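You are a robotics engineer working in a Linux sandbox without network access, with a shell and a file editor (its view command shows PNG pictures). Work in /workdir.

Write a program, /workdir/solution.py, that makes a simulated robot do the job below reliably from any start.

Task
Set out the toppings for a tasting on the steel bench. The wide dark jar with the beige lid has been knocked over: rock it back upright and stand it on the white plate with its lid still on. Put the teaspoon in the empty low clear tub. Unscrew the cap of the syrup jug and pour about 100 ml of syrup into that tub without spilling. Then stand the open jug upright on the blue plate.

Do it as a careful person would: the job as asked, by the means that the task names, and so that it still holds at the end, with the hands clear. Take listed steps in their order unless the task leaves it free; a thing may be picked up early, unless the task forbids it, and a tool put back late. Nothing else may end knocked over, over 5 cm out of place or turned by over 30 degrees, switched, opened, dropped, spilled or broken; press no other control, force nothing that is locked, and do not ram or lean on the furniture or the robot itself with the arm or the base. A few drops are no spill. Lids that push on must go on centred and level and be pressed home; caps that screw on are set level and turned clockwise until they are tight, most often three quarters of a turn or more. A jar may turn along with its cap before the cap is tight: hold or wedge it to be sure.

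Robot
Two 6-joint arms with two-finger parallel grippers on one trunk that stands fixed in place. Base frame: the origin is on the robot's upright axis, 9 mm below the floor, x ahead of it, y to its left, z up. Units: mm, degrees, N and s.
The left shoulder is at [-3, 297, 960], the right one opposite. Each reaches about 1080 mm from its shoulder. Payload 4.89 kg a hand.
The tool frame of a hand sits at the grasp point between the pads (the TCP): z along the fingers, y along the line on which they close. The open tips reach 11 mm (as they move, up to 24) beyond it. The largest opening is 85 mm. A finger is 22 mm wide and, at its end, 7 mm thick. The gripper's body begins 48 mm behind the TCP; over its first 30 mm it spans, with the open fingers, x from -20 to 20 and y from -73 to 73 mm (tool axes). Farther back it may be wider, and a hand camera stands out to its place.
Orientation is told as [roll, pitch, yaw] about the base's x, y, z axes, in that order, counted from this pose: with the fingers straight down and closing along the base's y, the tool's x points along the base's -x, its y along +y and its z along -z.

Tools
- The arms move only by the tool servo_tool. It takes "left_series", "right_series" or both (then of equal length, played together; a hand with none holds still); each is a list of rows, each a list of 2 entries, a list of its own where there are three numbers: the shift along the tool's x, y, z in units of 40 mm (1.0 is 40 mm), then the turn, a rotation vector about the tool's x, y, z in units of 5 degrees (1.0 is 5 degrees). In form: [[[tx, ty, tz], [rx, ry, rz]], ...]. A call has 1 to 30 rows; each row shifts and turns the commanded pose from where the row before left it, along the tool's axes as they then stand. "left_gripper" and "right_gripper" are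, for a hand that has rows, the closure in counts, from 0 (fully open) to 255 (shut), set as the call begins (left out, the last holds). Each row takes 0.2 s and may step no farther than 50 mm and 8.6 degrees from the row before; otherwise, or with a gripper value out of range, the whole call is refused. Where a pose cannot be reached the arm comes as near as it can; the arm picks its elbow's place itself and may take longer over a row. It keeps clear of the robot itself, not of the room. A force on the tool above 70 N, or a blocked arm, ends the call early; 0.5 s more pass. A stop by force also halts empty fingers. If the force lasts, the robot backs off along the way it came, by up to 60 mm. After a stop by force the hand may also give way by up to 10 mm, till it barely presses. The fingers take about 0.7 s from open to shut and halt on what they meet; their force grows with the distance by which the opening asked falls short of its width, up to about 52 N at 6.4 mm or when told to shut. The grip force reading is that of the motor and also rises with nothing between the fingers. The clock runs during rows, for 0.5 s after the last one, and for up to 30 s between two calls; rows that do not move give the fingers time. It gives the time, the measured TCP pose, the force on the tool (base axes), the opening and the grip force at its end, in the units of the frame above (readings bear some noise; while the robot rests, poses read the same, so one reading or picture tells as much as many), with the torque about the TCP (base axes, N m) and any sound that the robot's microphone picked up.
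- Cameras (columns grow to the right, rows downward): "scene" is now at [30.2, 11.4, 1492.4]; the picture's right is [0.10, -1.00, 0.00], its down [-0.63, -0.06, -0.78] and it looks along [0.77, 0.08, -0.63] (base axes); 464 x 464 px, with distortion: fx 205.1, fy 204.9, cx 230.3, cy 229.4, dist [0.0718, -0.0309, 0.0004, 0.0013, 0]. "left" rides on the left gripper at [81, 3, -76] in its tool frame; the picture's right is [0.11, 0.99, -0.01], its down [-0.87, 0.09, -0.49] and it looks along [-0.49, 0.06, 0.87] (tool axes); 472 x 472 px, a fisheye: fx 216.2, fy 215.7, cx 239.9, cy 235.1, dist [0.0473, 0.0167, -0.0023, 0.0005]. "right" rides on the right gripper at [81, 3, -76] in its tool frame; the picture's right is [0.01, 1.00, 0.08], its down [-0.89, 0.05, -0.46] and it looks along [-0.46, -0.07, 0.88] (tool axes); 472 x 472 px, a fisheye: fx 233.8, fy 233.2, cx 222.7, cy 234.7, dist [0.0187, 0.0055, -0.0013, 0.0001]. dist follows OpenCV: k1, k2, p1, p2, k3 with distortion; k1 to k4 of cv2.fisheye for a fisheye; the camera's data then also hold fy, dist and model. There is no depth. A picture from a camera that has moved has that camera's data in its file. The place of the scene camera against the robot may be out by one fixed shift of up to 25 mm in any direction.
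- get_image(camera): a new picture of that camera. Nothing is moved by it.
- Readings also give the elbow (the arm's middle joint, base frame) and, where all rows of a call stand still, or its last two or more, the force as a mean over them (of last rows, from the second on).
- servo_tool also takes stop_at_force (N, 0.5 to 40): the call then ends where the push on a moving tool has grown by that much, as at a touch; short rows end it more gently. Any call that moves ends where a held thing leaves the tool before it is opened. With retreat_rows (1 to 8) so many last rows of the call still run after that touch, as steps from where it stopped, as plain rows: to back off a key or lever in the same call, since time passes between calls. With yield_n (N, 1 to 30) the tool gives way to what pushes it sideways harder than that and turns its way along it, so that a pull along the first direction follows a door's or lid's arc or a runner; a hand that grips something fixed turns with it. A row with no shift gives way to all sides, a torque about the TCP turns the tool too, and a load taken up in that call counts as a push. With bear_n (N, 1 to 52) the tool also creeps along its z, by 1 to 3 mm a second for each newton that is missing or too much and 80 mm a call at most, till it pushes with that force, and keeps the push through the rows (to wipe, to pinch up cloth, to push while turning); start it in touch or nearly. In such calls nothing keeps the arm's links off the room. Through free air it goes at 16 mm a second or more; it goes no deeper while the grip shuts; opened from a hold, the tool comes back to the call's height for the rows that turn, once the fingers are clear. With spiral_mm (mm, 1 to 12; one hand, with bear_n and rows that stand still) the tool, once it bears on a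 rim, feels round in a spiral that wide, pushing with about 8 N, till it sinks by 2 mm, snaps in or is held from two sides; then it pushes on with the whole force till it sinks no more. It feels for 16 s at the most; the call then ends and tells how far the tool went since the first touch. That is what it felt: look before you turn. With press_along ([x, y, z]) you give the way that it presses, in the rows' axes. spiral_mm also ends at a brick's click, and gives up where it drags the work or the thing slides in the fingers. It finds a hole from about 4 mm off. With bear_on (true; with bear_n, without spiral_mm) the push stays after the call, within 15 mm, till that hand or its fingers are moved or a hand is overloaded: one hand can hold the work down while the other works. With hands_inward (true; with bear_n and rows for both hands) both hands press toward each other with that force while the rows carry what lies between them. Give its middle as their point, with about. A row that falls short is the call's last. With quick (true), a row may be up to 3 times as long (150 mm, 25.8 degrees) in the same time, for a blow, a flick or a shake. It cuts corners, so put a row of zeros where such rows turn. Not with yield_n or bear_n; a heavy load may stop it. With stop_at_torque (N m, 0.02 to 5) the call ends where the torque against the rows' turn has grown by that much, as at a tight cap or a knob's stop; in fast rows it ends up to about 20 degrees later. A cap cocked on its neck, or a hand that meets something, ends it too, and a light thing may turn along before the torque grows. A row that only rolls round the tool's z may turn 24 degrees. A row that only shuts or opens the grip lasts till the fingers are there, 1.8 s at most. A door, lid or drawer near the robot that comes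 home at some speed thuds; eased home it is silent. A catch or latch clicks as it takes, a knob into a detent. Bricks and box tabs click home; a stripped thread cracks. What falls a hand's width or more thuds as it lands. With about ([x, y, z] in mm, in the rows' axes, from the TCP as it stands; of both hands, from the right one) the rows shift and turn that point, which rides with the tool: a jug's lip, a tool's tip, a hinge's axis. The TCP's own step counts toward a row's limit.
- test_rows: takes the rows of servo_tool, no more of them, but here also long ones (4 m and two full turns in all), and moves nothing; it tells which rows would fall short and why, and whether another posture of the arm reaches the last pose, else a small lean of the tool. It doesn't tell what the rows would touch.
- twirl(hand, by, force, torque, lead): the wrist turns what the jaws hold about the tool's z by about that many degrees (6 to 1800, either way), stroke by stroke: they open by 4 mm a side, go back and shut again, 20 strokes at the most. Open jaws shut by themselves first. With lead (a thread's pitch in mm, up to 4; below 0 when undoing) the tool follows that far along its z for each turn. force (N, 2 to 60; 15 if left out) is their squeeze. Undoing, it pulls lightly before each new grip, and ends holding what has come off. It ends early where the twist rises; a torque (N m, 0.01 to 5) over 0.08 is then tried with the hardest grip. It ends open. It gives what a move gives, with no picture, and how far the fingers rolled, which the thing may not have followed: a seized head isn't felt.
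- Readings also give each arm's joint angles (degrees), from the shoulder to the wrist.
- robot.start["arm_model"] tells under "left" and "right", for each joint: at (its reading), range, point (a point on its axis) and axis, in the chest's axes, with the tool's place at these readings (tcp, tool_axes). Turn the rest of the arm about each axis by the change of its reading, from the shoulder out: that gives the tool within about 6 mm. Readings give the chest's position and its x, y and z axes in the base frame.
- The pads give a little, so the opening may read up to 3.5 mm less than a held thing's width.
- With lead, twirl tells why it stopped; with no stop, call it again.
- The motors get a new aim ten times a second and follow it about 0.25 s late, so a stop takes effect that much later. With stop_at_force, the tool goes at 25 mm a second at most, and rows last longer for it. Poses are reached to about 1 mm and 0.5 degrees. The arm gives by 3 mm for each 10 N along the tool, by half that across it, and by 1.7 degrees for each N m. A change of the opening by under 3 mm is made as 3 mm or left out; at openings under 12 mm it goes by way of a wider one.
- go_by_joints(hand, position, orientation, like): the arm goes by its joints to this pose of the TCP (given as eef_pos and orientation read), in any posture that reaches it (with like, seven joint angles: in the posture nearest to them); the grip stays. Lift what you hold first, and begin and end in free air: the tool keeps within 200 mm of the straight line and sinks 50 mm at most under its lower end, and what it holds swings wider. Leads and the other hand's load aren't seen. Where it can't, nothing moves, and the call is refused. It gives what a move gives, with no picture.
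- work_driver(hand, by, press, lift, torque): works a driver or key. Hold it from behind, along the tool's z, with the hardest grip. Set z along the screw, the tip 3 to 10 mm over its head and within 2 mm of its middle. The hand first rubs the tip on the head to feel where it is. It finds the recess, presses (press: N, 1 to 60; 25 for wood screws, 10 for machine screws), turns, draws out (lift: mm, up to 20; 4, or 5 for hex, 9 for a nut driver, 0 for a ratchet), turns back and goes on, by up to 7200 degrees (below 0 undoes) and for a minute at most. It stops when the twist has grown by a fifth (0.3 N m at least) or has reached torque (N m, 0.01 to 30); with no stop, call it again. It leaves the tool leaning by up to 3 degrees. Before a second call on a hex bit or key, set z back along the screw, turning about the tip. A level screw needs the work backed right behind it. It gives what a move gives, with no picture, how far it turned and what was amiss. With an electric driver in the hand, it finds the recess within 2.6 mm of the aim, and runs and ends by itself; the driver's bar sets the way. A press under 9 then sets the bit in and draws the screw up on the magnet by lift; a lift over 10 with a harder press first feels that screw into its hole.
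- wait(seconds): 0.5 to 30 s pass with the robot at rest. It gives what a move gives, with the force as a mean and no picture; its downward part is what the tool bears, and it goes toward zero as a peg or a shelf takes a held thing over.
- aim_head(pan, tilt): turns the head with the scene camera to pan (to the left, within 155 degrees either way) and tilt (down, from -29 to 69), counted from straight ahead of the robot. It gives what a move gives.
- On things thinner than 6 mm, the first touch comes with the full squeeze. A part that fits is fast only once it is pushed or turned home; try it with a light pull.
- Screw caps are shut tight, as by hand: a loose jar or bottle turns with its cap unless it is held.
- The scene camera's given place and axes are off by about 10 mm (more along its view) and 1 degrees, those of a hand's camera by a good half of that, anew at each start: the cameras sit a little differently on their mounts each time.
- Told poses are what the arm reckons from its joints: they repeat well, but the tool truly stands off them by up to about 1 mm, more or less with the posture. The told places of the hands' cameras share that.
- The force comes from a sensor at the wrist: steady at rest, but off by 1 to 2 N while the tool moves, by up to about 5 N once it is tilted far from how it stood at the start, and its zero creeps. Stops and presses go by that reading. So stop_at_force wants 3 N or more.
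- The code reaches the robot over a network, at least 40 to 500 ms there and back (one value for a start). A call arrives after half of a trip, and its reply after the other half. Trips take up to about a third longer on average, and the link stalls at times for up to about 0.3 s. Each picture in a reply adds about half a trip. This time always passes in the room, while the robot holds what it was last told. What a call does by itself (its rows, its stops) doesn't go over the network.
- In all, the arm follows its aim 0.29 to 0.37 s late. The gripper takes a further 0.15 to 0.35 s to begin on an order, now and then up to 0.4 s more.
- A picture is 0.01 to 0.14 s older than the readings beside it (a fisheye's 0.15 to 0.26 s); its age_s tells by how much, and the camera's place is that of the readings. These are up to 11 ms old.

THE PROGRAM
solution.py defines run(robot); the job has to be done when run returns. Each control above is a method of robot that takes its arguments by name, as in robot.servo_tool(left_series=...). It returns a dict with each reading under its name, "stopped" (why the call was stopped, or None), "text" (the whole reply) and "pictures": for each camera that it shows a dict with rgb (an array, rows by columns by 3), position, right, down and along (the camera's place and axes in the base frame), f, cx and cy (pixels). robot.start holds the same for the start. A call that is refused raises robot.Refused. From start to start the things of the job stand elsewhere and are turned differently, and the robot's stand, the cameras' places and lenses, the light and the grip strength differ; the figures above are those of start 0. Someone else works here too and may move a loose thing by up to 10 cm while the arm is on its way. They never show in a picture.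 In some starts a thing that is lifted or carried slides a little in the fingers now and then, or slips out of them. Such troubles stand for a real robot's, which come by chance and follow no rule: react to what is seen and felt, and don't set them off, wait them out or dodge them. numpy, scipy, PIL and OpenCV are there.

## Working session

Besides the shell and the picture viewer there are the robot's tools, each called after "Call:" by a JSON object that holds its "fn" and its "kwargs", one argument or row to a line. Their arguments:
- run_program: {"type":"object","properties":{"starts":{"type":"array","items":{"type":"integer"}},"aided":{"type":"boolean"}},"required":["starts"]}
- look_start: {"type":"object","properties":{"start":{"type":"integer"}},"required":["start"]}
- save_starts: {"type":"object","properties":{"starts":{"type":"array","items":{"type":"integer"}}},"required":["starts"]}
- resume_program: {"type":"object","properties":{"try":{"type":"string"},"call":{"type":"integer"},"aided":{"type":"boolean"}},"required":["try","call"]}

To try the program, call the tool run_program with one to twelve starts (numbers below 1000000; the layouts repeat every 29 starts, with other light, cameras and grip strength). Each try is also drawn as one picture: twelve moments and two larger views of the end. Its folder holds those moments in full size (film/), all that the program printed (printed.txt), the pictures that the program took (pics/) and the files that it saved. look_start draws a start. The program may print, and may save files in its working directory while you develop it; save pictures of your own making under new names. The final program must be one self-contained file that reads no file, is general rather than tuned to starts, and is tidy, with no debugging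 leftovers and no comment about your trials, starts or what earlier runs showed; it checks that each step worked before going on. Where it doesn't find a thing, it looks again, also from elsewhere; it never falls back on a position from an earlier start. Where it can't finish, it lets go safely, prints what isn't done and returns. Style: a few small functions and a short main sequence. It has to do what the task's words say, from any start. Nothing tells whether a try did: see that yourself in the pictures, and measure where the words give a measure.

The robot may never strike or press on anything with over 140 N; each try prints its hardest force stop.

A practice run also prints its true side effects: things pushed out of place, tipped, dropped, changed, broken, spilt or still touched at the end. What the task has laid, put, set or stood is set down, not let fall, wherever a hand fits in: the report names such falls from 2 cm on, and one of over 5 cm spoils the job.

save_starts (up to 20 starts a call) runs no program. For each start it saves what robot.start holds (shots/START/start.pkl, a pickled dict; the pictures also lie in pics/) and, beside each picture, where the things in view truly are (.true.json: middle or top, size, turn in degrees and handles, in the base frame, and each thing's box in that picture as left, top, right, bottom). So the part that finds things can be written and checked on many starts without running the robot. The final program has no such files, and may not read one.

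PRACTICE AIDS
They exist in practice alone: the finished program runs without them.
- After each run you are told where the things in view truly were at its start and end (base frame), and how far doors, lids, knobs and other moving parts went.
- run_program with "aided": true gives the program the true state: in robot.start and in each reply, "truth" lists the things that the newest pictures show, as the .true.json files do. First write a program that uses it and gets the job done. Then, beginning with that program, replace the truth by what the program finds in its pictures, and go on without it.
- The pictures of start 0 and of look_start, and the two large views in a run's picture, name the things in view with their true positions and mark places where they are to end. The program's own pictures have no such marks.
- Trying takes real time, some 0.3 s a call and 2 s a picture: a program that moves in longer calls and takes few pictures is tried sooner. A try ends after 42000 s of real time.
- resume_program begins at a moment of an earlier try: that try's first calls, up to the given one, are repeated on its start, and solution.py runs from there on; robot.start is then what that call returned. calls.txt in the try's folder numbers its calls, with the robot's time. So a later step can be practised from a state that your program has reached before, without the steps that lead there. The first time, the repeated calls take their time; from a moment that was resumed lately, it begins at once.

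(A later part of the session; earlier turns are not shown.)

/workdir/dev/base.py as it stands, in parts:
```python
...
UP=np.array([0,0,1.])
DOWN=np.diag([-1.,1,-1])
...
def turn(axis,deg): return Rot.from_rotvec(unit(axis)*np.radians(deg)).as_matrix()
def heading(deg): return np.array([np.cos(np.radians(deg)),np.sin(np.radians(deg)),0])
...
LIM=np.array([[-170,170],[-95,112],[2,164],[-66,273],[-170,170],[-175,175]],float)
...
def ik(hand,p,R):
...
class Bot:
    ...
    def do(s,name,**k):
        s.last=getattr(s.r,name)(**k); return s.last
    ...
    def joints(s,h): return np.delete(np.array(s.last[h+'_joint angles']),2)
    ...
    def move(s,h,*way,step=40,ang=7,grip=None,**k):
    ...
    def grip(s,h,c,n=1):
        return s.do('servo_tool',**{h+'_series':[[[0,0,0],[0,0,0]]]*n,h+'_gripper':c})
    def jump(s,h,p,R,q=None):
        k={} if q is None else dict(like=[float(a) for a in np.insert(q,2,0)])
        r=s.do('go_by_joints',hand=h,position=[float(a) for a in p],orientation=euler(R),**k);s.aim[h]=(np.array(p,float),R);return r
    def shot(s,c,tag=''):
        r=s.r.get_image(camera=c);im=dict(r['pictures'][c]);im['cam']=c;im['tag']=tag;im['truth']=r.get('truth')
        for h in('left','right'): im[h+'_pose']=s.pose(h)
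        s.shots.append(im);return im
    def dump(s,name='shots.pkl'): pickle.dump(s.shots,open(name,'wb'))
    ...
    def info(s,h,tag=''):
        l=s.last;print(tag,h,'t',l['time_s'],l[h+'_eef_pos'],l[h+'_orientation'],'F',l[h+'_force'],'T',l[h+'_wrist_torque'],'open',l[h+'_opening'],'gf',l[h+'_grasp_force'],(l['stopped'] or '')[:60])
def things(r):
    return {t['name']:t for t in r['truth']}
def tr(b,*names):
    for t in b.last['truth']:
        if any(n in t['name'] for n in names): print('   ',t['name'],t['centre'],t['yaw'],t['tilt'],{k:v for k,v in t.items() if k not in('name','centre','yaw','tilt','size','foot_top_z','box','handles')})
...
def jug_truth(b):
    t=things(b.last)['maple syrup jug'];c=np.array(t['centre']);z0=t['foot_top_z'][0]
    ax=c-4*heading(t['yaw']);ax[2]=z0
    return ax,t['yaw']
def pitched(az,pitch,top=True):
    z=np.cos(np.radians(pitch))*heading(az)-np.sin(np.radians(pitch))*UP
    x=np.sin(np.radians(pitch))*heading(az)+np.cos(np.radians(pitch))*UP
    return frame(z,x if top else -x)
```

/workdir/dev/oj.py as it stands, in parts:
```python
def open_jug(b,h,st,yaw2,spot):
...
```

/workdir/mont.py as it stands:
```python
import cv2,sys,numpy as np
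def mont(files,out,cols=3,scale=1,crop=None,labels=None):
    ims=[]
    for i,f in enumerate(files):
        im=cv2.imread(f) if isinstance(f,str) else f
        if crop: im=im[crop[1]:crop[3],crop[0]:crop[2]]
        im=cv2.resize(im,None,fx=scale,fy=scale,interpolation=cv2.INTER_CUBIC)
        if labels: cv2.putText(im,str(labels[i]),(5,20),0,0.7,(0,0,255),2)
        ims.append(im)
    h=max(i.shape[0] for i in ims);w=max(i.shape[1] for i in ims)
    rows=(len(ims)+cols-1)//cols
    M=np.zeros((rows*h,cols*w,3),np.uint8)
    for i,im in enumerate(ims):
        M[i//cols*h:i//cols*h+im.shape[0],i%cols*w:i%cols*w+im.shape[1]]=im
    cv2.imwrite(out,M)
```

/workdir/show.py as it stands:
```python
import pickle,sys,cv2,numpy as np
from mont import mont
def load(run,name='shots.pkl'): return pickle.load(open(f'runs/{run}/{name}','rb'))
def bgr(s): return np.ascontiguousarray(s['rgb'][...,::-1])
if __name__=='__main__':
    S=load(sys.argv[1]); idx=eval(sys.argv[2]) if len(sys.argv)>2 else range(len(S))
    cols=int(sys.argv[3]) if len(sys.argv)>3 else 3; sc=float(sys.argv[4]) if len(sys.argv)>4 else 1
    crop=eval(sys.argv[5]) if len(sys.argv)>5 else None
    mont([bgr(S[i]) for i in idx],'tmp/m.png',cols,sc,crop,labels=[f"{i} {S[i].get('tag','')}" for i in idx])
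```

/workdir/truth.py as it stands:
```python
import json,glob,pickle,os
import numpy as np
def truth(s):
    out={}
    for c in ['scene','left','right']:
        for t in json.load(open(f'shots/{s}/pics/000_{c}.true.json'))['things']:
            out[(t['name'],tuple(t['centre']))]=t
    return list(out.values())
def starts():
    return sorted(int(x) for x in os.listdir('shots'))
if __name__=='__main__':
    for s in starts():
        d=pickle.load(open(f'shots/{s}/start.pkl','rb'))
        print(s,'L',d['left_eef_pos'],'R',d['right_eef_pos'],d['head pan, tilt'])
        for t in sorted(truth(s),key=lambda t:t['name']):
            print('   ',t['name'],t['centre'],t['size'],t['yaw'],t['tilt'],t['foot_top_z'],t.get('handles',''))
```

```bash
cd /workdir && cat > tmp/t2.py <<'E'
import sys; sys.path.insert(0,'.')
from truth import *
import numpy as np
def d(p,s): return int(np.hypot(p[0]-60,p[1]-420*s))
for s in starts():
    T=truth(s);o=[]
    def f(n,k=0,yaw=False):
        c=sorted([t for t in T if n in t['name']],key=lambda t:-t['centre'][1])
        if len(c)<=k: return n[:4]+' ?'
        t=c[k];p=t['centre'];return f"{n[-4:]}({p[0]:.0f},{p[1]:.0f}{','+str(int(t['yaw'])) if yaw else ''})L{d(p,1)}R{d(p,-1)}"
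    print(s,f('spread jar',0,True),f('plate',0),f('plate',1),f('syrup jug'),f('portion tub'),f('teaspoon',0,True))
E
python3 tmp/t2.py
```

```text
0  jar(774,168,95)L757R924 late(765,332)L710R1030 late(1022,15)L1043R1055  jug(760,-9)L821R811  tub(716,-272)L953R672 poon(948,-385,100)L1198R888
1  jar(879,170,78)L856R1009 late(815,454)L755R1154 late(1009,-75)L1070R1009  jug(833,-11)L885R874  tub(741,-433)L1091R681 poon(945,-224,17)L1094R906
2  jar(847,104,92)L848R945 late(810,309)L758R1045 late(981,-124)L1069R967  jug(680,95)L700R805  tub(679,-362)L997R621 poon(797,-397,47)L1100R737
3  jar(795,159,73)L779R935 late(677,445)L617R1062 late(911,-124)L1010R901  jug(698,73)L726R806  tub(663,-164)L839R655 poon(774,-620,-82)L1261R741
4  jar(797,250,89)L756R996 late(751,424)L691R1090 late(924,11)L955R965  jug(666,-14)L745R729  tub(731,-226)L931R698 poon(957,-317,98)L1160R902
5  jar(806,14,-85)L849R863 late(898,188)L869R1035 late(943,-308)L1144R890  jug(850,-75)L932R862  tub(758,-331)L1025R703 poon(726,-518,-4)L1150R673
6  jar(895,57,-92)L910R961 late(763,282)L716R993 late(1033,-197)L1152R998  jug(762,59)L789R849  tub(723,-410)L1062R663 poon(868,-574,-151)L1280R822
8  jar(769,10,92)L819R829 late(632,320)L580R935 late(904,-150)L1018R886  jug(638,-54)L747R684  tub(847,-393)L1131R787 poon(966,-382,-55)L1209R906
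9  jar(796,101,82)L802R901 late(796,406)L736R1106 late(965,-184)L1088R935  jug(663,-80)L783R692  tub(655,-258)L902R616 poon(752,-466,164)L1124R693
12  jar(865,169,84)L843R997 late(821,312)L768R1055 late(1014,-201)L1138R978  jug(698,-120)L835R705  tub(747,-425)L1089R687 poon(909,-380,-5)L1166R849
13  jar(846,-165,43)L979R826 late(949,112)L940R1036 late(843,-485)L1196R785  jug(678,-343)L981R622  tub(493,-482)L1000R437 poon(797,-686,-42)L1329R783
14  jar(827,244,92)L786R1014 late(787,477)L729R1154 late(999,29)L1017R1040  jug(770,-160)L916R756  tub(752,-326)L1017R698 poon(1011,-446,-142)L1286R951
15  jar(805,205,88)L775R972 late(852,377)L793R1123 late(1018,-38)L1061R1031  jug(738,-68)L835R763  tub(727,-280)L966R681 poon(899,-322,145)L1120R844
16  jar(702,-560,58)L1171R657 late(794,-422)L1117R734 late(593,-877)L1402R702  jug(406,-661)L1135R421  tub(253,-738)L1173R371 poon(246,-1034,-83)L1465R641
17  jar(817,145,-93)L805R944 late(762,558)L715R1203 late(1050,-154)L1144R1025  jug(744,61)L772R836  tub(702,-171)L872R688 poon(884,-577,172)L1293R838
18  jar(789,148,81)L778R924 late(778,472)L719R1145 late(1012,-179)L1124R982  jug(743,52)L775R830  tub(738,-548)L1181R689 poon(874,-526,110)L1248R820
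19  jar(774,-385,38)L1076R714 late(937,-172)L1058R911 late(714,-776)L1363R744  jug(611,-420)L1004R551  tub(272,-854)L1291R483 poon(416,-892,42)L1359R591
20  jar(818,198,81)L789R978 late(767,353)L710R1047 late(1017,-41)L1062R1029  jug(759,19)L805R825  tub(786,-309)L1028R734 poon(724,-458,-30)L1100R665
21  jar(758,125,-80)L757R885 late(791,351)L734R1062 late(848,1)L892R893  jug(715,-246)L934R677  tub(777,-395)L1085R717 poon(1061,-160,169)L1156R1034
22  jar(818,272,107)L772R1026 late(703,431)L643R1066 late(987,75)L989R1050  jug(892,-170)L1019R868  tub(851,-403)L1141R791 poon(914,-273,170)L1099R866
23  jar(850,139,85)L838R967 late(736,483)L678R1128 late(1034,-129)L1118R1016  jug(754,-46)L835R788  tub(687,-248)L916R650 poon(913,-544,-106)L1287R861
24  jar(692,-569,-103)L1173R649 late(803,-436)L1133R743 late(541,-838)L1346R637  jug(562,-550)L1092R518  tub(381,-664)L1130R403 poon(182,-868,-13)L1293R464
25  jar(960,180,-13)L931R1081 late(877,386)L817R1147 late(948,-70)L1014R954  jug(869,191)L840R1013  tub(726,-222)L925R694 poon(865,-405,-158)L1152R805
29  jar(749,162,95)L735R901 late(765,332)L710R1030 late(1022,15)L1043R1055  jug(760,-9)L821R811  tub(716,-272)L953R672 poon(948,-385,100)L1198R888
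31  jar(821,116,83)L819R930 late(811,309)L759R1046 late(981,-125)L1070R967  jug(680,95)L700R805  tub(679,-362)L997R621 poon(797,-397,47)L1100R737
32  jar(777,158,65)L763R920 late(677,445)L617R1062 late(911,-124)L1010R901  jug(713,59)L746R809  tub(663,-164)L839R655 poon(774,-620,-82)L1261R741
33  jar(817,235,94)L779R1001 late(751,424)L691R1090 late(924,10)L956R965  jug(666,-14)L745R729  tub(731,-226)L931R698 poon(957,-317,98)L1160R902
34  jar(862,58,-86)L879R933 late(898,198)L866R1041 late(943,-308)L1144R890  jug(850,-75)L932R862  tub(758,-331)L1025R703 poon(726,-518,-4)L1150R673
35  jar(943,88,82)L943R1018 late(763,282)L716R993 late(1033,-197)L1152R998  jug(774,74)L793R868  tub(723,-410)L1062R663 poon(868,-574,-151)L1280R822
37  jar(760,5,101)L813R818 late(632,320)L580R935 late(904,-150)L1018R886  jug(634,-56)L745R679  tub(847,-393)L1131R787 poon(965,-382,-55)L1209R905
39  jar(757,306,94)L706R1006 late(681,711)L685R1290 late(897,124)L887R998  jug(668,-8)L743R734  tub(944,-273)L1123R896 poon(800,-269,163)L1011R755
40  jar(895,143,88)L879R1007 late(862,450)L802R1183 late(1040,-220)L1170R1000  jug(752,120)L754R877  tub(778,-273)L997R732 poon(922,-473,-155)L1241R863
```

```bash
cd /workdir && cat > tmp/t3.py <<'E'
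exec(open('dev/base.py').read())
def pose(H,az,th,p0):
    d=heading(az);t=np.radians(th);a=np.sin(t)*d+np.cos(t)*UP;n=-np.cos(t)*d+np.sin(t)*UP
    R=pitched(az,p0+th);return H+49*n+191*a-12*R[:,2],R
for tub in [(777,-395),(663,-164),(944,-273),(253,-738),(493,-482)]:
  for p0 in (5,20,35):
    o=[]
    for az in range(-180,180,20):
        H=np.r_[tub,844+20]-225*heading(az)
        Q=[ik('right',*pose(H,az,th,p0)) for th in range(0,90,4)]
        ok=''
        for q in Q[0]:
            good=True;mn=180;mx=0
            for c in Q[1:]:
                c=[x for x in c if np.abs(x-q).max()<25]
                if not c: good=False;break
                q=c[0];mn=min(mn,abs(q[4]));mx=max(mx,abs(q[4]))
            if good and mx<146 and mn>12: ok+='S' if q[4]>0 else 'F'
        if ok:o.append(f'{az}{ok}')
    print(tub,p0,' '.join(o))
E
python3 tmp/t3.py
```

```text
(777, -395) 5 20S 40S 60S 80S
(777, -395) 20 -20S 0S 20S 40S 60S 80S
(777, -395) 35 -80S -60S -40S -20S 0S 20S 40S 60S 80S
(663, -164) 5 60S 80S 100S
(663, -164) 20 0S 40S 60S 80S 100SF
(663, -164) 35 -60S -40S -20S 0S 20S 40S 60S 80SF 100SF
(944, -273) 5 40S
(944, -273) 20 
(944, -273) 35 
(253, -738) 5 -180S -160S -140S 0S 20S 40S 60S
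(253, -738) 20 -180S -160S -140S -120S 0S 20S 40S 60S
(253, -738) 35 -180S -160S -140S -120S -100S 0S 20S 40S 60S 80S 160S
(493, -482) 5 -120S -100S 20S 40S 60S 80S 100S
(493, -482) 20 -120S -100S -80S 20S 40S 60S 80S 100S
(493, -482) 35 -120S -100S -80S -60S -40S 20S 40S 60S 80S 100S
```

```bash
cd /workdir && cat > dev/e15.py <<'E'
import warnings;warnings.simplefilter('ignore')
def tilted(H,az,th,p0,lift=0):
    d=heading(az);t=np.radians(th);a=np.sin(t)*d+np.cos(t)*UP;n=-np.cos(t)*d+np.sin(t)*UP
    R=pitched(az,p0+th);return H+(5+lift)*UP+44*n+186*a-12*R[:,2],R
def run(robot):
    b=Bot(robot);h='right';az=-78;p0=35
    tub=np.array([777,-395.]);H=tub-225*heading(az)[:2]
    open_jug(b,h,[690,-60],az+180,H)
    ax,yaw=jug_truth(b);H=np.r_[H,ax[2]+20]
    print(ax,yaw)
    R=pitched(yaw+180,p0);p=ax+[0,0,191]-R[:,2]*12
    pre=p-R[:,2]*100
    q=ik(h,pre,R);print(q)
    b.jump(h,pre,R,q[0]);b.info(h);print(b.joints(h))
    b.move(h,(p-R[:,2]*50,R),(p,R),step=20);b.shot(h,'in');b.grip(h,255);b.info(h,'shut');tr(b,'syrup')
    b.move(h,(p+[0,0,30],R),step=10);b.info(h,'lift');tr(b,'syrup')
    b.move(h,tilted(H,az,0,p0,10),step=20);b.do('wait',seconds=1);b.info(h,'over');tr(b,'syrup','cap')
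    th=0
    for a in (15,30,45,60,70,74):
        b.move(h,*[tilted(H,az,t,p0,1) for t in np.linspace(th,a,6)[1:]],ang=3);th=a;b.do('wait',seconds=1);b.info(h,a);b.shot(h,a);b.do('wait',seconds=.5);tr(b,'syrup','cap','tub')
    b.shot('scene')
    b.dump()
E
cat dev/base.py dev/oj.py dev/e15.py > solution.py
```

```text
(no output)
```

Call:
{"fn": "run_program", "kwargs": {
  "starts": [21],
  "aided": true
}}

```text
start 21: the program crashed; ended at 55 s after 21 calls; force stops 0; side effects: none; picture: runs/021_start21/film.png
truly, at the start (base frame, mm): hazelnut spread jar middle [758.0, 125.0, 890.0], turned -80.0 degrees; side plate middle [791.0, 351.0, 854.0], turned -163.0 degrees; maple syrup jug middle [715.0, -246.0, 947.0], turned -148.0 degrees; portion tub middle [777.0, -395.0, 874.0], turned -111.0 degrees; side plate middle [848.0, 1.0, 854.0], turned -80.0 degrees; teaspoon middle [1061.0, -160.0, 851.0], turned 169.0 degrees; jug cap middle [718.0, -244.0, 1042.0], turned -148.0 degrees
truly, at the end (base frame, mm): hazelnut spread jar middle [758.0, 125.0, 890.0], turned -80.0 degrees; side plate middle [791.0, 351.0, 854.0], turned -163.0 degrees; maple syrup jug middle [689.0, -57.0, 947.0], turned 104.0 degrees; portion tub middle [777.0, -395.0, 874.0], turned -111.0 degrees; side plate middle [848.0, 1.0, 854.0], turned -80.0 degrees; teaspoon middle [1061.0, -160.0, 851.0], turned 169.0 degrees; jug cap middle [731.0, -174.0, 854.0], turned -173.0 degrees; jar lid middle [689.0, 113.0, 890.0], turned -80.0 degrees
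truly, parts that move: sample drawer slides from 0 (shut) to 360 (open) mm: 0 at the start, 0 to 0 on the way, 0 at the end; sealer time dial turns from 0 (shut) to 180 (open) degrees: 0 at the start, 0 to 0 on the way, 0 at the end
RES weight [-0.12, 0.4, -11.37]
    maple syrup jug [689.0, -57.0, 947.0] 104.0 0 {}
    jug cap [690.0, -61.0, 1045.0] -23.0 0 {}
    maple syrup jug [689.0, -57.0, 947.0] 104.0 0 {}
    jug cap [690.0, -60.0, 1046.0] -173.0 0 {}
STOPPED stopped in row 8 (right hand): the force on the tool changed by as much as was asked; the commanded 
    maple syrup jug [689.0, -57.0, 947.0] 104.0 0 {}
    jug cap [731.0, -174.0, 854.0] -173.0 0 {}
[689.97 -60.88 844.  ] 104.0
[]
Traceback (most recent call last):
  File "solution.py", line 133, in run
    b.jump(h,pre,R,q[0]);b.info(h);print(b.joints(h))
                   ~^^^
IndexError: list index out of range
```

```bash
cd /workdir && cat > tmp/t4.py <<'E'
exec(open('dev/base.py').read());exec(open('dev/e15.py').read())
LIM[:]=[-999,999]
for az in(-78,-30,30):
  tub=np.array([777,-395.]);H=np.r_[tub-225*heading(az)[:2],864]
  for th in (0,30,55,86):
    print(az,th,ik('right',*tilted(H,az,th,35)))
R=pitched(104+180,35);p=np.array([690,-60,844+191.])
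for k in(12,60,112):print(ik('right',p-k*R[:,2],R))
E
python3 tmp/t4.py
```

```text
-78 0 [array([ 28.74,  43.88,  50.16,  71.68, 141.67, -62.33])]
-78 30 [array([ 13.52,  31.23,  64.6 ,  95.13, 114.99, -88.32])]
-78 55 [array([  -1.09,   29.25,   70.31,   99.56,   90.  , -103.09])]
-78 86 [array([ -15.23,   37.46,   71.49,   93.57,   62.75, -120.98])]
-30 0 [array([  21.47,    0.43,  129.34,  171.42,  129.86, -144.23]), array([  21.47,   10.56,   95.84,  -31.95, -129.86,   35.77])]
-30 30 [array([   3.54,    3.49,  107.15,  131.88,  103.5 , -149.01]), array([   3.54,   26.22,   67.11,  -65.43, -103.5 ,   30.99])]
-30 55 [array([  -5.48,   19.51,   84.5 ,  104.01,   90.  , -155.48]), array([ -5.48,  51.46,  32.55, 264.01, -90.  ,  24.52])]
-30 86 [array([ -11.1 ,   46.44,   52.35,   69.17,   80.4 , -163.65])]
30 0 [array([-56.25, -13.7 , 131.28, 122.92,  35.17,  96.52]), array([-56.25,  12.29, 102.65, -59.73, -35.17, -83.48])]
30 30 [array([-29.29,   0.39, 108.34, 122.13,  68.69, 123.25]), array([-29.29,  24.87,  71.  , -70.73, -68.69, -56.75])]
30 55 [array([-14.4 ,  18.99,  85.2 , 104.2 ,  90.  , 135.6 ]), array([-14.4 ,  50.5 ,  34.32, 264.82, -90.  , -44.4 ])]
30 86 [array([ -4.7 ,  46.59,  52.83,  73.14, 107.05, 149.3 ])]
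[array([ 34.55,  47.87,  44.99,  66.24, 140.09, -56.83])]
[array([ 37.15,  53.1 ,  30.76,  54.54, 138.87, -53.3 ])]
[]
```

```bash
cd /workdir && python3 - <<'E'
s=open('dev/e15.py').read()
s=s.replace("    open_jug(b,h,[690,-60],az+180,H)\n","    b.last=robot.wait(seconds=.5);b.aim={k:b.pose(k) for k in('left','right')};b.shot('scene');b.do('wait',seconds=.5)\n")
s=s.replace("pre=p-R[:,2]*100","pre=p+[0,0,70]").replace("(p-R[:,2]*50,R),(p,R)","(p,R)")
open('dev/e15.py','w').write(s)
E
cat dev/base.py dev/oj.py dev/e15.py > solution.py
```

```text
(no output)
```

Call:
{"fn": "resume_program", "kwargs": {
  "try": "021_start21",
  "call": 21,
  "aided": true
}}

```text
start 21: the program ran to its end; ended at 108 s after 35 calls; force stops 0; side effects: maple tipped; maple is still touched; picture: runs/022_start21/film.png
truly, at the start (base frame, mm): hazelnut spread jar middle [758.0, 125.0, 890.0], turned -80.0 degrees; side plate middle [791.0, 351.0, 854.0], turned -163.0 degrees; maple syrup jug middle [715.0, -246.0, 947.0], turned -148.0 degrees; portion tub middle [777.0, -395.0, 874.0], turned -111.0 degrees; side plate middle [848.0, 1.0, 854.0], turned -80.0 degrees; teaspoon middle [1061.0, -160.0, 851.0], turned 169.0 degrees; jug cap middle [718.0, -244.0, 1042.0], turned -148.0 degrees
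truly, at the end (base frame, mm): hazelnut spread jar middle [758.0, 125.0, 890.0], turned -80.0 degrees; side plate middle [791.0, 351.0, 854.0], turned -163.0 degrees; maple syrup jug middle [748.0, -258.0, 933.0], turned 101.0 degrees; portion tub middle [777.0, -395.0, 874.0], turned -111.0 degrees; side plate middle [848.0, 1.0, 854.0], turned -80.0 degrees; teaspoon middle [1061.0, -160.0, 851.0], turned 169.0 degrees; jug cap middle [722.0, -128.0, 854.0], turned -177.0 degrees; sponge middle [968.0, -542.0, 860.0]; sealer time dial middle [1135.0, -303.0, 874.0], turned to 0.0 degrees (shut 0.0, open 180.0); bag sealer middle [1135.0, -404.0, 896.0], turned -83.0 degrees; sealer arm middle [1202.0, -425.0, 994.0], turned to -0.0 degrees (shut 0.0, open 20.0)
truly, parts that move: sample drawer slides from 0 (shut) to 360 (open) mm: 0 at the start, 0 to 0 on the way, 0 at the end; sealer time dial turns from 0 (shut) to 180 (open) degrees: 0 at the start, 0 to 0 on the way, 0 at the end; sealer arm turns from 0 (shut) to 20 (open) degrees: -0 at the start, -0 to -0 on the way, -0 at the end
[689.97 -60.88 844.  ] 104.0
[array([ 34.5 ,  48.36,  33.86,  55.65, 140.11, -56.9 ])]
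 right t 60.6 [687.1, -50.7, 1111.8] [-0.3, 54.9, 103.8] F [0.2, -0.1, -1.0] T [-0.15, 0.01, -0.04] open 85.1 gf 0.2 
[ 34.5  48.2  34.3  56.  140.1 -56.9]
shut right t 64.9 [687.4, -51.3, 1042.6] [-0.2, 54.9, 103.9] F [2.6, 1.9, -0.2] T [-0.23, 0.09, -0.09] open 32.9 gf 19.6 
    maple syrup jug [689.0, -57.0, 947.0] 104.0 0 {}
lift right t 66.5 [687.6, -51.3, 1071.5] [0.0, 54.8, 104.0] F [0.5, -0.1, -11.5] T [-0.03, 0.11, -0.1] open 32.9 gf 19.6 
    maple syrup jug [690.0, -57.0, 976.0] 104.0 0 {}
over right t 70.1 [719.3, -122.1, 1071.9] [0.1, 54.8, 102.1] F [-0.3, 0.9, -11.7] T [-0.06, 0.0, -0.02] open 32.9 gf 20.1 
    maple syrup jug [721.0, -128.0, 975.0] 102.0 1 {}
    jug cap [731.0, -174.0, 854.0] -173.0 0 {}
15 right t 74.5 [730.0, -172.3, 1070.1] [0.2, 40.1, 101.9] F [0.0, -0.2, -11.5] T [0.02, 0.04, -0.01] open 32.9 gf 20.0 
    maple syrup jug [730.0, -174.0, 970.0] 102.0 1 {}
    portion tub [777.0, -395.0, 874.0] -111.0 0 {}
    jug cap [731.0, -174.0, 854.0] -173.0 0 {}
30 right t 80.6 [740.7, -223.3, 1066.2] [0.1, 25.1, 102.0] F [0.2, -0.5, -6.2] T [0.04, -0.11, -0.01] open 32.9 gf 19.8 
    maple syrup jug [739.0, -211.0, 966.0] 102.0 4 {}
    portion tub [777.0, -395.0, 874.0] -111.0 0 {}
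    jug cap [731.0, -176.0, 855.0] -173.0 3 {}
45 right t 86.9 [750.9, -273.4, 1052.3] [-0.4, 10.3, 102.0] F [0.8, -6.0, 6.7] T [-0.05, 0.03, 0.03] open 32.9 gf 20.0 
    maple syrup jug [744.0, -237.0, 958.0] 102.0 19 {}
    portion tub [777.0, -395.0, 874.0] -111.0 0 {}
    jug cap [731.0, -176.0, 854.0] -173.0 0 {}
60 right t 93.5 [761.1, -317.3, 1035.2] [-0.5, -5.1, 102.1] F [1.0, -10.8, 32.6] T [0.15, 0.29, 0.09] open 33.1 gf 19.9 
    maple syrup jug [750.0, -261.0, 956.0] 102.0 32 {}
    portion tub [777.0, -395.0, 874.0] -111.0 0 {}
    jug cap [731.0, -176.0, 854.0] -173.0 0 {}
70 right t 99.2 [764.5, -335.6, 987.8] [0.1, -14.8, 102.0] F [0.3, -3.6, 0.1] T [0.1, -0.07, 0.01] open 33.1 gf 19.7 
    maple syrup jug [748.0, -254.0, 938.0] 102.0 59 {}
    portion tub [777.0, -395.0, 874.0] -111.0 0 {}
    jug cap [722.0, -128.0, 854.0] -177.0 0 {}
74 right t 104.9 [765.7, -342.6, 976.4] [0.1, -18.9, 101.9] F [0.3, -1.6, -2.4] T [0.15, 0.01, 0.0] open 33.1 gf 19.6 
    maple syrup jug [748.0, -258.0, 933.0] 101.0 64 {}
    portion tub [777.0, -395.0, 874.0] -111.0 0 {}
    jug cap [722.0, -128.0, 854.0] -177.0 0 {}
```

```bash
cd /workdir && cat > dev/e16.py <<'E'
import warnings;warnings.simplefilter('ignore')
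def hinge(ax,az,th,zh=192,s=45):
    d=heading(az)
    def fr(th):
        t=np.radians(th);return np.sin(t)*d+np.cos(t)*UP,-np.cos(t)*d+np.sin(t)*UP
    H=ax+46*d;th1=90-np.degrees(np.arctan2(20,s))
    a,n=fr(th)
    if th<=th1: return H+46*n+zh*a+3*np.sin(np.radians(th))*UP
    return H+s*d+20*UP+49*n+(zh-np.hypot(s,20))*a
def rel(b,h,az):
    t=things(b.last)['maple syrup jug'];th=np.radians(t['tilt']);d=heading(az)
    a=np.sin(th)*d+np.cos(th)*UP;n=-np.cos(th)*d+np.sin(th)*UP
    base=np.array(t['centre'])-102.5*a-4*n;p,R=b.pose(h);q=p+10*R[:,2]-base
    print('   tilt',t['tilt'],'tcp+10 in jug: z %.1f n %.1f'%(q@a,q@n),'lip',base+205*a-16*n,[ (k['centre'],k['tilt']) for k in b.last['truth'] if k['name'] in('jug cap','portion tub')])
def weigh(b,h,n=3):
    return np.array([b.do('wait',seconds=s)[h+'_mean force'][2] for s in (1,1,3,3,10)])
def run(robot):
    b=Bot(robot);h='right';az=-78
    tub=np.array([777,-395.]);d=heading(az)[:2]
    open_jug(b,h,tub-273*d,az+180,tub-161*d)
    ax,yaw=jug_truth(b);az=yaw-180
    def tool(th): return pitched(az,90+max(0,th-60)*.5)
    def pose(th): R=tool(th);return hinge(ax,az,th)-10*R[:,2],R
    p,R=pose(0);print(ik(h,p,R))
    a0=b.joints(h)[5]
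    b.move(h,*[(p+[0,0,70],turn(UP,t)@DOWN) for t in np.linspace(110,az+180,6)],ang=20)
    b.move(h,(p,R),step=20);print('zero',weigh(b,h));b.grip(h,255);b.info(h,'shut');b.shot(h,'in');b.do('wait',seconds=.5);rel(b,h,az)
    b.move(h,(p+[0,0,10],R),step=5);print('full',weigh(b,h));b.move(h,(p,R),step=5)
    th=0
    for a in (15,30,45,60,70,74):
        b.move(h,*[pose(t) for t in np.linspace(th,a,6)[1:]],ang=3);th=a;b.shot(h,a);b.do('wait',seconds=.5);b.info(h,a);rel(b,h,az)
    b.shot('scene')
    b.dump()
E
cat dev/base.py dev/oj.py dev/e16.py > solution.py
```

```text
(no output)
```

Call:
{"fn": "run_program", "kwargs": {
  "starts": [21],
  "aided": true
}}

```text
start 21: the program ran to its end; ended at 135 s after 57 calls; force stops 3, the hardest at 92 N; side effects: maple is still touched; picture: runs/023_start21/film.png
truly, at the start (base frame, mm): hazelnut spread jar middle [758.0, 125.0, 890.0], turned -80.0 degrees; side plate middle [791.0, 351.0, 854.0], turned -163.0 degrees; maple syrup jug middle [715.0, -246.0, 947.0], turned -148.0 degrees; portion tub middle [777.0, -395.0, 874.0], turned -111.0 degrees; side plate middle [848.0, 1.0, 854.0], turned -80.0 degrees; teaspoon middle [1061.0, -160.0, 851.0], turned 169.0 degrees; jug cap middle [718.0, -244.0, 1042.0], turned -148.0 degrees
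truly, at the end (base frame, mm): hazelnut spread jar middle [758.0, 125.0, 890.0], turned -80.0 degrees; side plate middle [791.0, 351.0, 854.0], turned -163.0 degrees; maple syrup jug middle [755.0, -291.0, 957.0], turned 102.0 degrees; portion tub middle [777.0, -395.0, 874.0], turned -111.0 degrees; side plate middle [848.0, 1.0, 854.0], turned -80.0 degrees; teaspoon middle [1061.0, -160.0, 851.0], turned 169.0 degrees; jug cap middle [769.0, -320.0, 854.0], turned -159.0 degrees; sponge middle [968.0, -542.0, 860.0]; sealer time dial middle [1135.0, -303.0, 874.0], turned to 0.0 degrees (shut 0.0, open 180.0)
truly, parts that move: sample drawer slides from 0 (shut) to 360 (open) mm: 0 at the start, 0 to 0 on the way, 0 at the end; sealer time dial turns from 0 (shut) to 180 (open) degrees: 0 at the start, 0 to 0 on the way, 0 at the end
ug [720.0, -125.0, 947.0] 101.0 0 {}
    jug cap [720.0, -128.0, 1046.0] -173.0 0 {}
STOPPED stopped in row 8 (right hand): the force on the tool changed by as much as was asked; the commanded 
    maple syrup jug [720.0, -125.0, 947.0] 101.0 0 {}
    jug cap [744.0, -237.0, 854.0] -173.0 0 {}
[array([ 13.08,  31.04,  64.25,  95.29,  90.  , -87.92])]
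zero [-0.25 -0.25 -0.27 -0.3  -0.25]
shut right t 84.8 [720.1, -129.5, 1046.7] [0.0, -0.1, 101.1] F [2.7, -0.4, 0.3] T [0.04, 0.08, 0.0] open 32.9 gf 19.4 
   tilt 0 tcp+10 in jug: z 192.2 n -0.6 lip [ 722.82 -144.63 1049.5 ] [([777.0, -395.0, 874.0], 0), ([744.0, -237.0, 854.0], 0)]
full [-11.89 -11.89 -11.9  -11.89 -11.88]
15 right t 115.8 [730.2, -179.7, 1052.2] [0.0, -0.1, 101.1] F [0.2, -0.8, -11.0] T [0.11, 0.04, 0.0] open 32.9 gf 19.9 
   tilt 0 tcp+10 in jug: z 192.7 n -1.6 lip [ 733.82 -193.63 1054.5 ] [([777.0, -395.0, 874.0], 0), ([746.0, -246.0, 854.0], 0)]
30 right t 119.7 [740.1, -229.2, 1046.8] [-0.1, -0.1, 101.1] F [0.7, 0.9, -5.4] T [0.0, 0.0, 0.0] open 32.9 gf 19.5 
   tilt 0 tcp+10 in jug: z 192.3 n -1.1 lip [ 743.82 -243.63 1049.5 ] [([777.0, -395.0, 874.0], 0), ([760.0, -295.0, 854.0], 0)]
45 right t 123.5 [748.4, -274.0, 1047.2] [-0.4, -0.6, 101.1] F [-1.8, 2.5, 35.0] T [0.34, 0.53, 0.02] open 33.1 gf 19.8 
   tilt 13 tcp+10 in jug: z 188.3 n -2.1 lip [ 752.12 -290.76 1050.37] [([777.0, -395.0, 874.0], 0), ([762.0, -300.0, 854.0], 0)]
STOPPED stopped in row 5 (right hand): the force on the tool passed its limit at 76 N (the readings are from
60 right t 127.3 [757.3, -308.6, 1046.9] [-0.5, -0.4, 101.3] F [-0.2, 0.1, 1.8] T [0.1, 0.26, 0.01] open 32.9 gf 20.1 
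   tilt 22 tcp+10 in jug: z 189.7 n 1.4 lip [ 761.86 -329.89 1044.54] [([777.0, -395.0, 874.0], 0), ([768.0, -319.0, 854.0], 0)]
STOPPED stopped in row 3 (right hand): the force on the tool passed its limit at 92 N (the readings are from
70 right t 130.6 [761.3, -320.3, 1045.5] [-0.9, -0.5, 101.3] F [0.8, 0.2, 1.5] T [0.1, -0.05, -0.02] open 32.9 gf 19.4 
   tilt 24 tcp+10 in jug: z 189.6 n 1.3 lip [ 765.44 -341.86 1042.5 ] [([777.0, -395.0, 874.0], 0), ([768.0, -319.0, 854.0], 0)]
STOPPED stopped in row 3 (right hand): the force on the tool passed its limit at 79 N (the readings are from
74 right t 133.9 [763.0, -332.5, 1042.8] [-0.3, -2.7, 101.4] F [-0.2, 1.1, -4.1] T [0.05, 0.24, 0.03] open 32.9 gf 19.5 
   tilt 28 tcp+10 in jug: z 189.1 n 2.7 lip [ 767.55 -355.57 1038.11] [([777.0, -395.0, 874.0], 0), ([769.0, -320.0, 854.0], 0)]
```

```bash
cd /workdir && sed -n 17,24p runs/023_start21/calls.txt && cat > dev/e17.py <<'E'
import warnings;warnings.simplefilter('ignore')
def axes(az,th):
    d=heading(az);t=np.radians(th);return np.sin(t)*d+np.cos(t)*UP,-np.cos(t)*d+np.sin(t)*UP
def jugpt(ax,az,th,r,z,s=45):
    d=heading(az);a,n=axes(az,th)
    H=ax+46*d;th1=90-np.degrees(np.arctan2(17,s))
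    if th<=th1: return H+3*UP+(46+r)*n+(z-3)*a
    a1,n1=axes(az,th1);C=H+s*d+20*UP;q=C-H-3*UP
    return C+(46+r-q@n1+3)*n+(z-3-q@a1)*a
def jugpt(ax,az,th,r,z,s=45):
    d=heading(az);a,n=axes(az,th);F=ax+45*d+4*UP;C=F+s*d+16*UP
    th1=90-np.degrees(np.arctan2(16,s)+np.arcsin(4/np.hypot(16,s)))
    if th<=th1: return F+(45+r)*n+(z-4)*a
    return C+(49+r)*n+(z-4-(C-F)@axes(az,th1)[0])*a
def rel(b,h,az):
    t=things(b.last)['maple syrup jug'];a,n=axes(az,t['tilt'])
    base=np.array(t['centre'])-102.5*a-4*n;p,R=b.pose(h);q=p+11*R[:,2]-base
    print('   tilt',t['tilt'],t['yaw'],'hinge in jug: z %.1f n %.1f'%(q@a,q@n),'lip',base+205*a-16*n,[ (k['centre'],k['tilt']) for k in b.last['truth'] if k['name'] in('jug cap','portion tub')])
def weigh(b,h): return b.do('wait',seconds=1)[h+'_mean force'][2]
def run(robot):
    b=Bot(robot);h='right'
    b.last=robot.wait(seconds=.5);b.aim={k:b.pose(k) for k in('left','right')};b.shot('scene');b.do('wait',seconds=.5)
    ax,yaw=jug_truth(b);az=yaw-180;print(ax,az)
    def tool(th): return pitched(az,min(45+th,110))
    def pose(th): R=tool(th);return jugpt(ax,az,th,43,178)-11*R[:,2],R
    p,R=pose(0);print(ik(h,p,R))
    b.move(h,*[(p+[0,0,170],turn(UP,t)@DOWN) for t in np.linspace(110,az+180,3)],ang=20)
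    b.move(h,(p+[0,0,50],R),grip=150);b.shot(h,'above')
    b.move(h,(p,R),step=10);print('zero',weigh(b,h));b.grip(h,255);b.info(h,'shut');b.shot(h,'in');b.do('wait',seconds=.5);rel(b,h,az)
    th=0
    for a in (10,20,30,45,60,70,74):
        r=b.move(h,*[pose(t) for t in np.linspace(th,a,6)[1:]],ang=3,stop_at_force=25);th=a;b.shot(h,a);b.do('wait',seconds=.5);b.info(h,a);rel(b,h,az)
        if r['stopped']:break
    b.shot('scene')
    b.dump()
E
cat dev/base.py dev/oj.py dev/e17.py > solution.py
```

```text
17 49.7 s servo_tool
18 51.5 s servo_tool
19 54.0 s servo_tool
20 54.5 s get_image
21 56.0 s wait
22 58.7 s servo_tool
23 60.5 s servo_tool
24 62.3 s wait
```

Call:
{"fn": "resume_program", "kwargs": {
  "try": "023_start21",
  "call": 21,
  "aided": true
}}

```text
start 21: the program ran to its end; ended at 104 s after 33 calls; force stops 0; side effects: maple tipped; maple is still touched; picture: runs/024_start21/film.png
truly, at the start (base frame, mm): hazelnut spread jar middle [758.0, 125.0, 890.0], turned -80.0 degrees; side plate middle [791.0, 351.0, 854.0], turned -163.0 degrees; maple syrup jug middle [715.0, -246.0, 947.0], turned -148.0 degrees; portion tub middle [777.0, -395.0, 874.0], turned -111.0 degrees; side plate middle [848.0, 1.0, 854.0], turned -80.0 degrees; teaspoon middle [1061.0, -160.0, 851.0], turned 169.0 degrees; jug cap middle [718.0, -244.0, 1042.0], turned -148.0 degrees
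truly, at the end (base frame, mm): hazelnut spread jar middle [758.0, 125.0, 890.0], turned -80.0 degrees; side plate middle [791.0, 351.0, 854.0], turned -163.0 degrees; maple syrup jug middle [745.0, -251.0, 929.0], turned 101.0 degrees; portion tub middle [777.0, -395.0, 874.0], turned -111.0 degrees; side plate middle [848.0, 1.0, 854.0], turned -80.0 degrees; teaspoon middle [1061.0, -160.0, 851.0], turned 169.0 degrees; jug cap middle [745.0, -241.0, 854.0], turned -174.0 degrees; sponge middle [968.0, -542.0, 860.0]; sealer time dial middle [1135.0, -303.0, 874.0], turned to 0.0 degrees (shut 0.0, open 180.0); jar lid middle [689.0, 113.0, 890.0], turned -80.0 degrees
truly, parts that move: sample drawer slides from 0 (shut) to 360 (open) mm: 0 at the start, 0 to 0 on the way, 0 at the end; sealer time dial turns from 0 (shut) to 180 (open) degrees: 0 at the start, 0 to 0 on the way, 0 at the end
[ 720.76 -128.93  844.  ] -79.0
[array([ 29.82,  45.53,  48.29,  75.94, 132.01, -64.27])]
zero -0.25
shut right t 70.3 [711.9, -79.1, 1029.6] [0.1, 45.0, 100.6] F [-0.3, 1.1, -0.7] T [-0.11, -0.05, -0.04] open 10.3 gf 19.7 
   tilt 0 100.0 hinge in jug: z 177.3 n 41.8 lip [ 723.82 -143.63 1049.5 ] [([777.0, -395.0, 874.0], 0), ([744.0, -237.0, 854.0], 0)]
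10 right t 76.5 [718.4, -111.2, 1042.7] [0.0, 34.8, 100.9] F [-0.9, 1.9, -3.7] T [0.07, 0.08, -0.01] open 9.9 gf 20.3 
   tilt 10 101.0 hinge in jug: z 177.6 n 42.7 lip [ 731.15 -178.81 1050.47] [([777.0, -395.0, 874.0], 0), ([744.0, -237.0, 854.0], 0)]
20 right t 80.8 [725.0, -145.8, 1050.3] [-0.1, 24.8, 100.6] F [-0.4, 0.9, -8.5] T [0.04, 0.16, -0.03] open 9.9 gf 20.5 
   tilt 19 100.0 hinge in jug: z 177.7 n 41.4 lip [ 737.98 -212.32 1047.4 ] [([777.0, -395.0, 874.0], 0), ([744.0, -237.0, 854.0], 0)]
30 right t 85.0 [732.0, -180.7, 1053.3] [0.1, 15.1, 100.7] F [0.6, -0.5, -11.8] T [-0.06, 0.09, -0.03] open 9.9 gf 19.4 
   tilt 26 101.0 hinge in jug: z 178.4 n 41.6 lip [ 745.   -245.75 1041.36] [([777.0, -395.0, 874.0], 0), ([744.0, -237.0, 854.0], 0)]
45 right t 90.1 [741.5, -232.5, 1047.2] [-0.1, -0.4, 100.8] F [0.4, -0.8, 2.5] T [0.21, -0.01, 0.01] open 9.9 gf 19.2 
   tilt 40 101.0 hinge in jug: z 178.9 n 42.4 lip [ 753.49 -292.71 1018.66] [([777.0, -395.0, 874.0], 0), ([744.0, -237.0, 854.0], 0)]
60 right t 95.0 [750.8, -281.6, 1026.4] [-0.2, -15.1, 100.8] F [0.7, -4.5, 5.4] T [0.21, 0.05, 0.02] open 9.9 gf 19.6 
   tilt 56 101.0 hinge in jug: z 178.7 n 42.8 lip [ 761.35 -332.39  981.74] [([777.0, -395.0, 874.0], 0), ([744.0, -240.0, 854.0], 0)]
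70 right t 99.2 [755.2, -305.9, 1004.4] [0.1, -20.4, 100.9] F [-0.3, 1.7, -2.1] T [0.44, 0.09, 0.02] open 9.9 gf 20.3 
   tilt 69 101.0 hinge in jug: z 178.1 n 41.5 lip [ 763.63 -346.97  950.06] [([777.0, -395.0, 874.0], 0), ([744.0, -240.0, 854.0], 0)]
74 right t 103.0 [756.9, -314.2, 997.8] [0.0, -20.4, 100.8] F [-0.2, 2.2, -2.2] T [0.31, 0.05, 0.0] open 9.9 gf 19.9 
   tilt 73 101.0 hinge in jug: z 178.4 n 42.0 lip [ 764.82 -351.96  939.84] [([777.0, -395.0, 874.0], 0), ([745.0, -241.0, 854.0], 0)]
```

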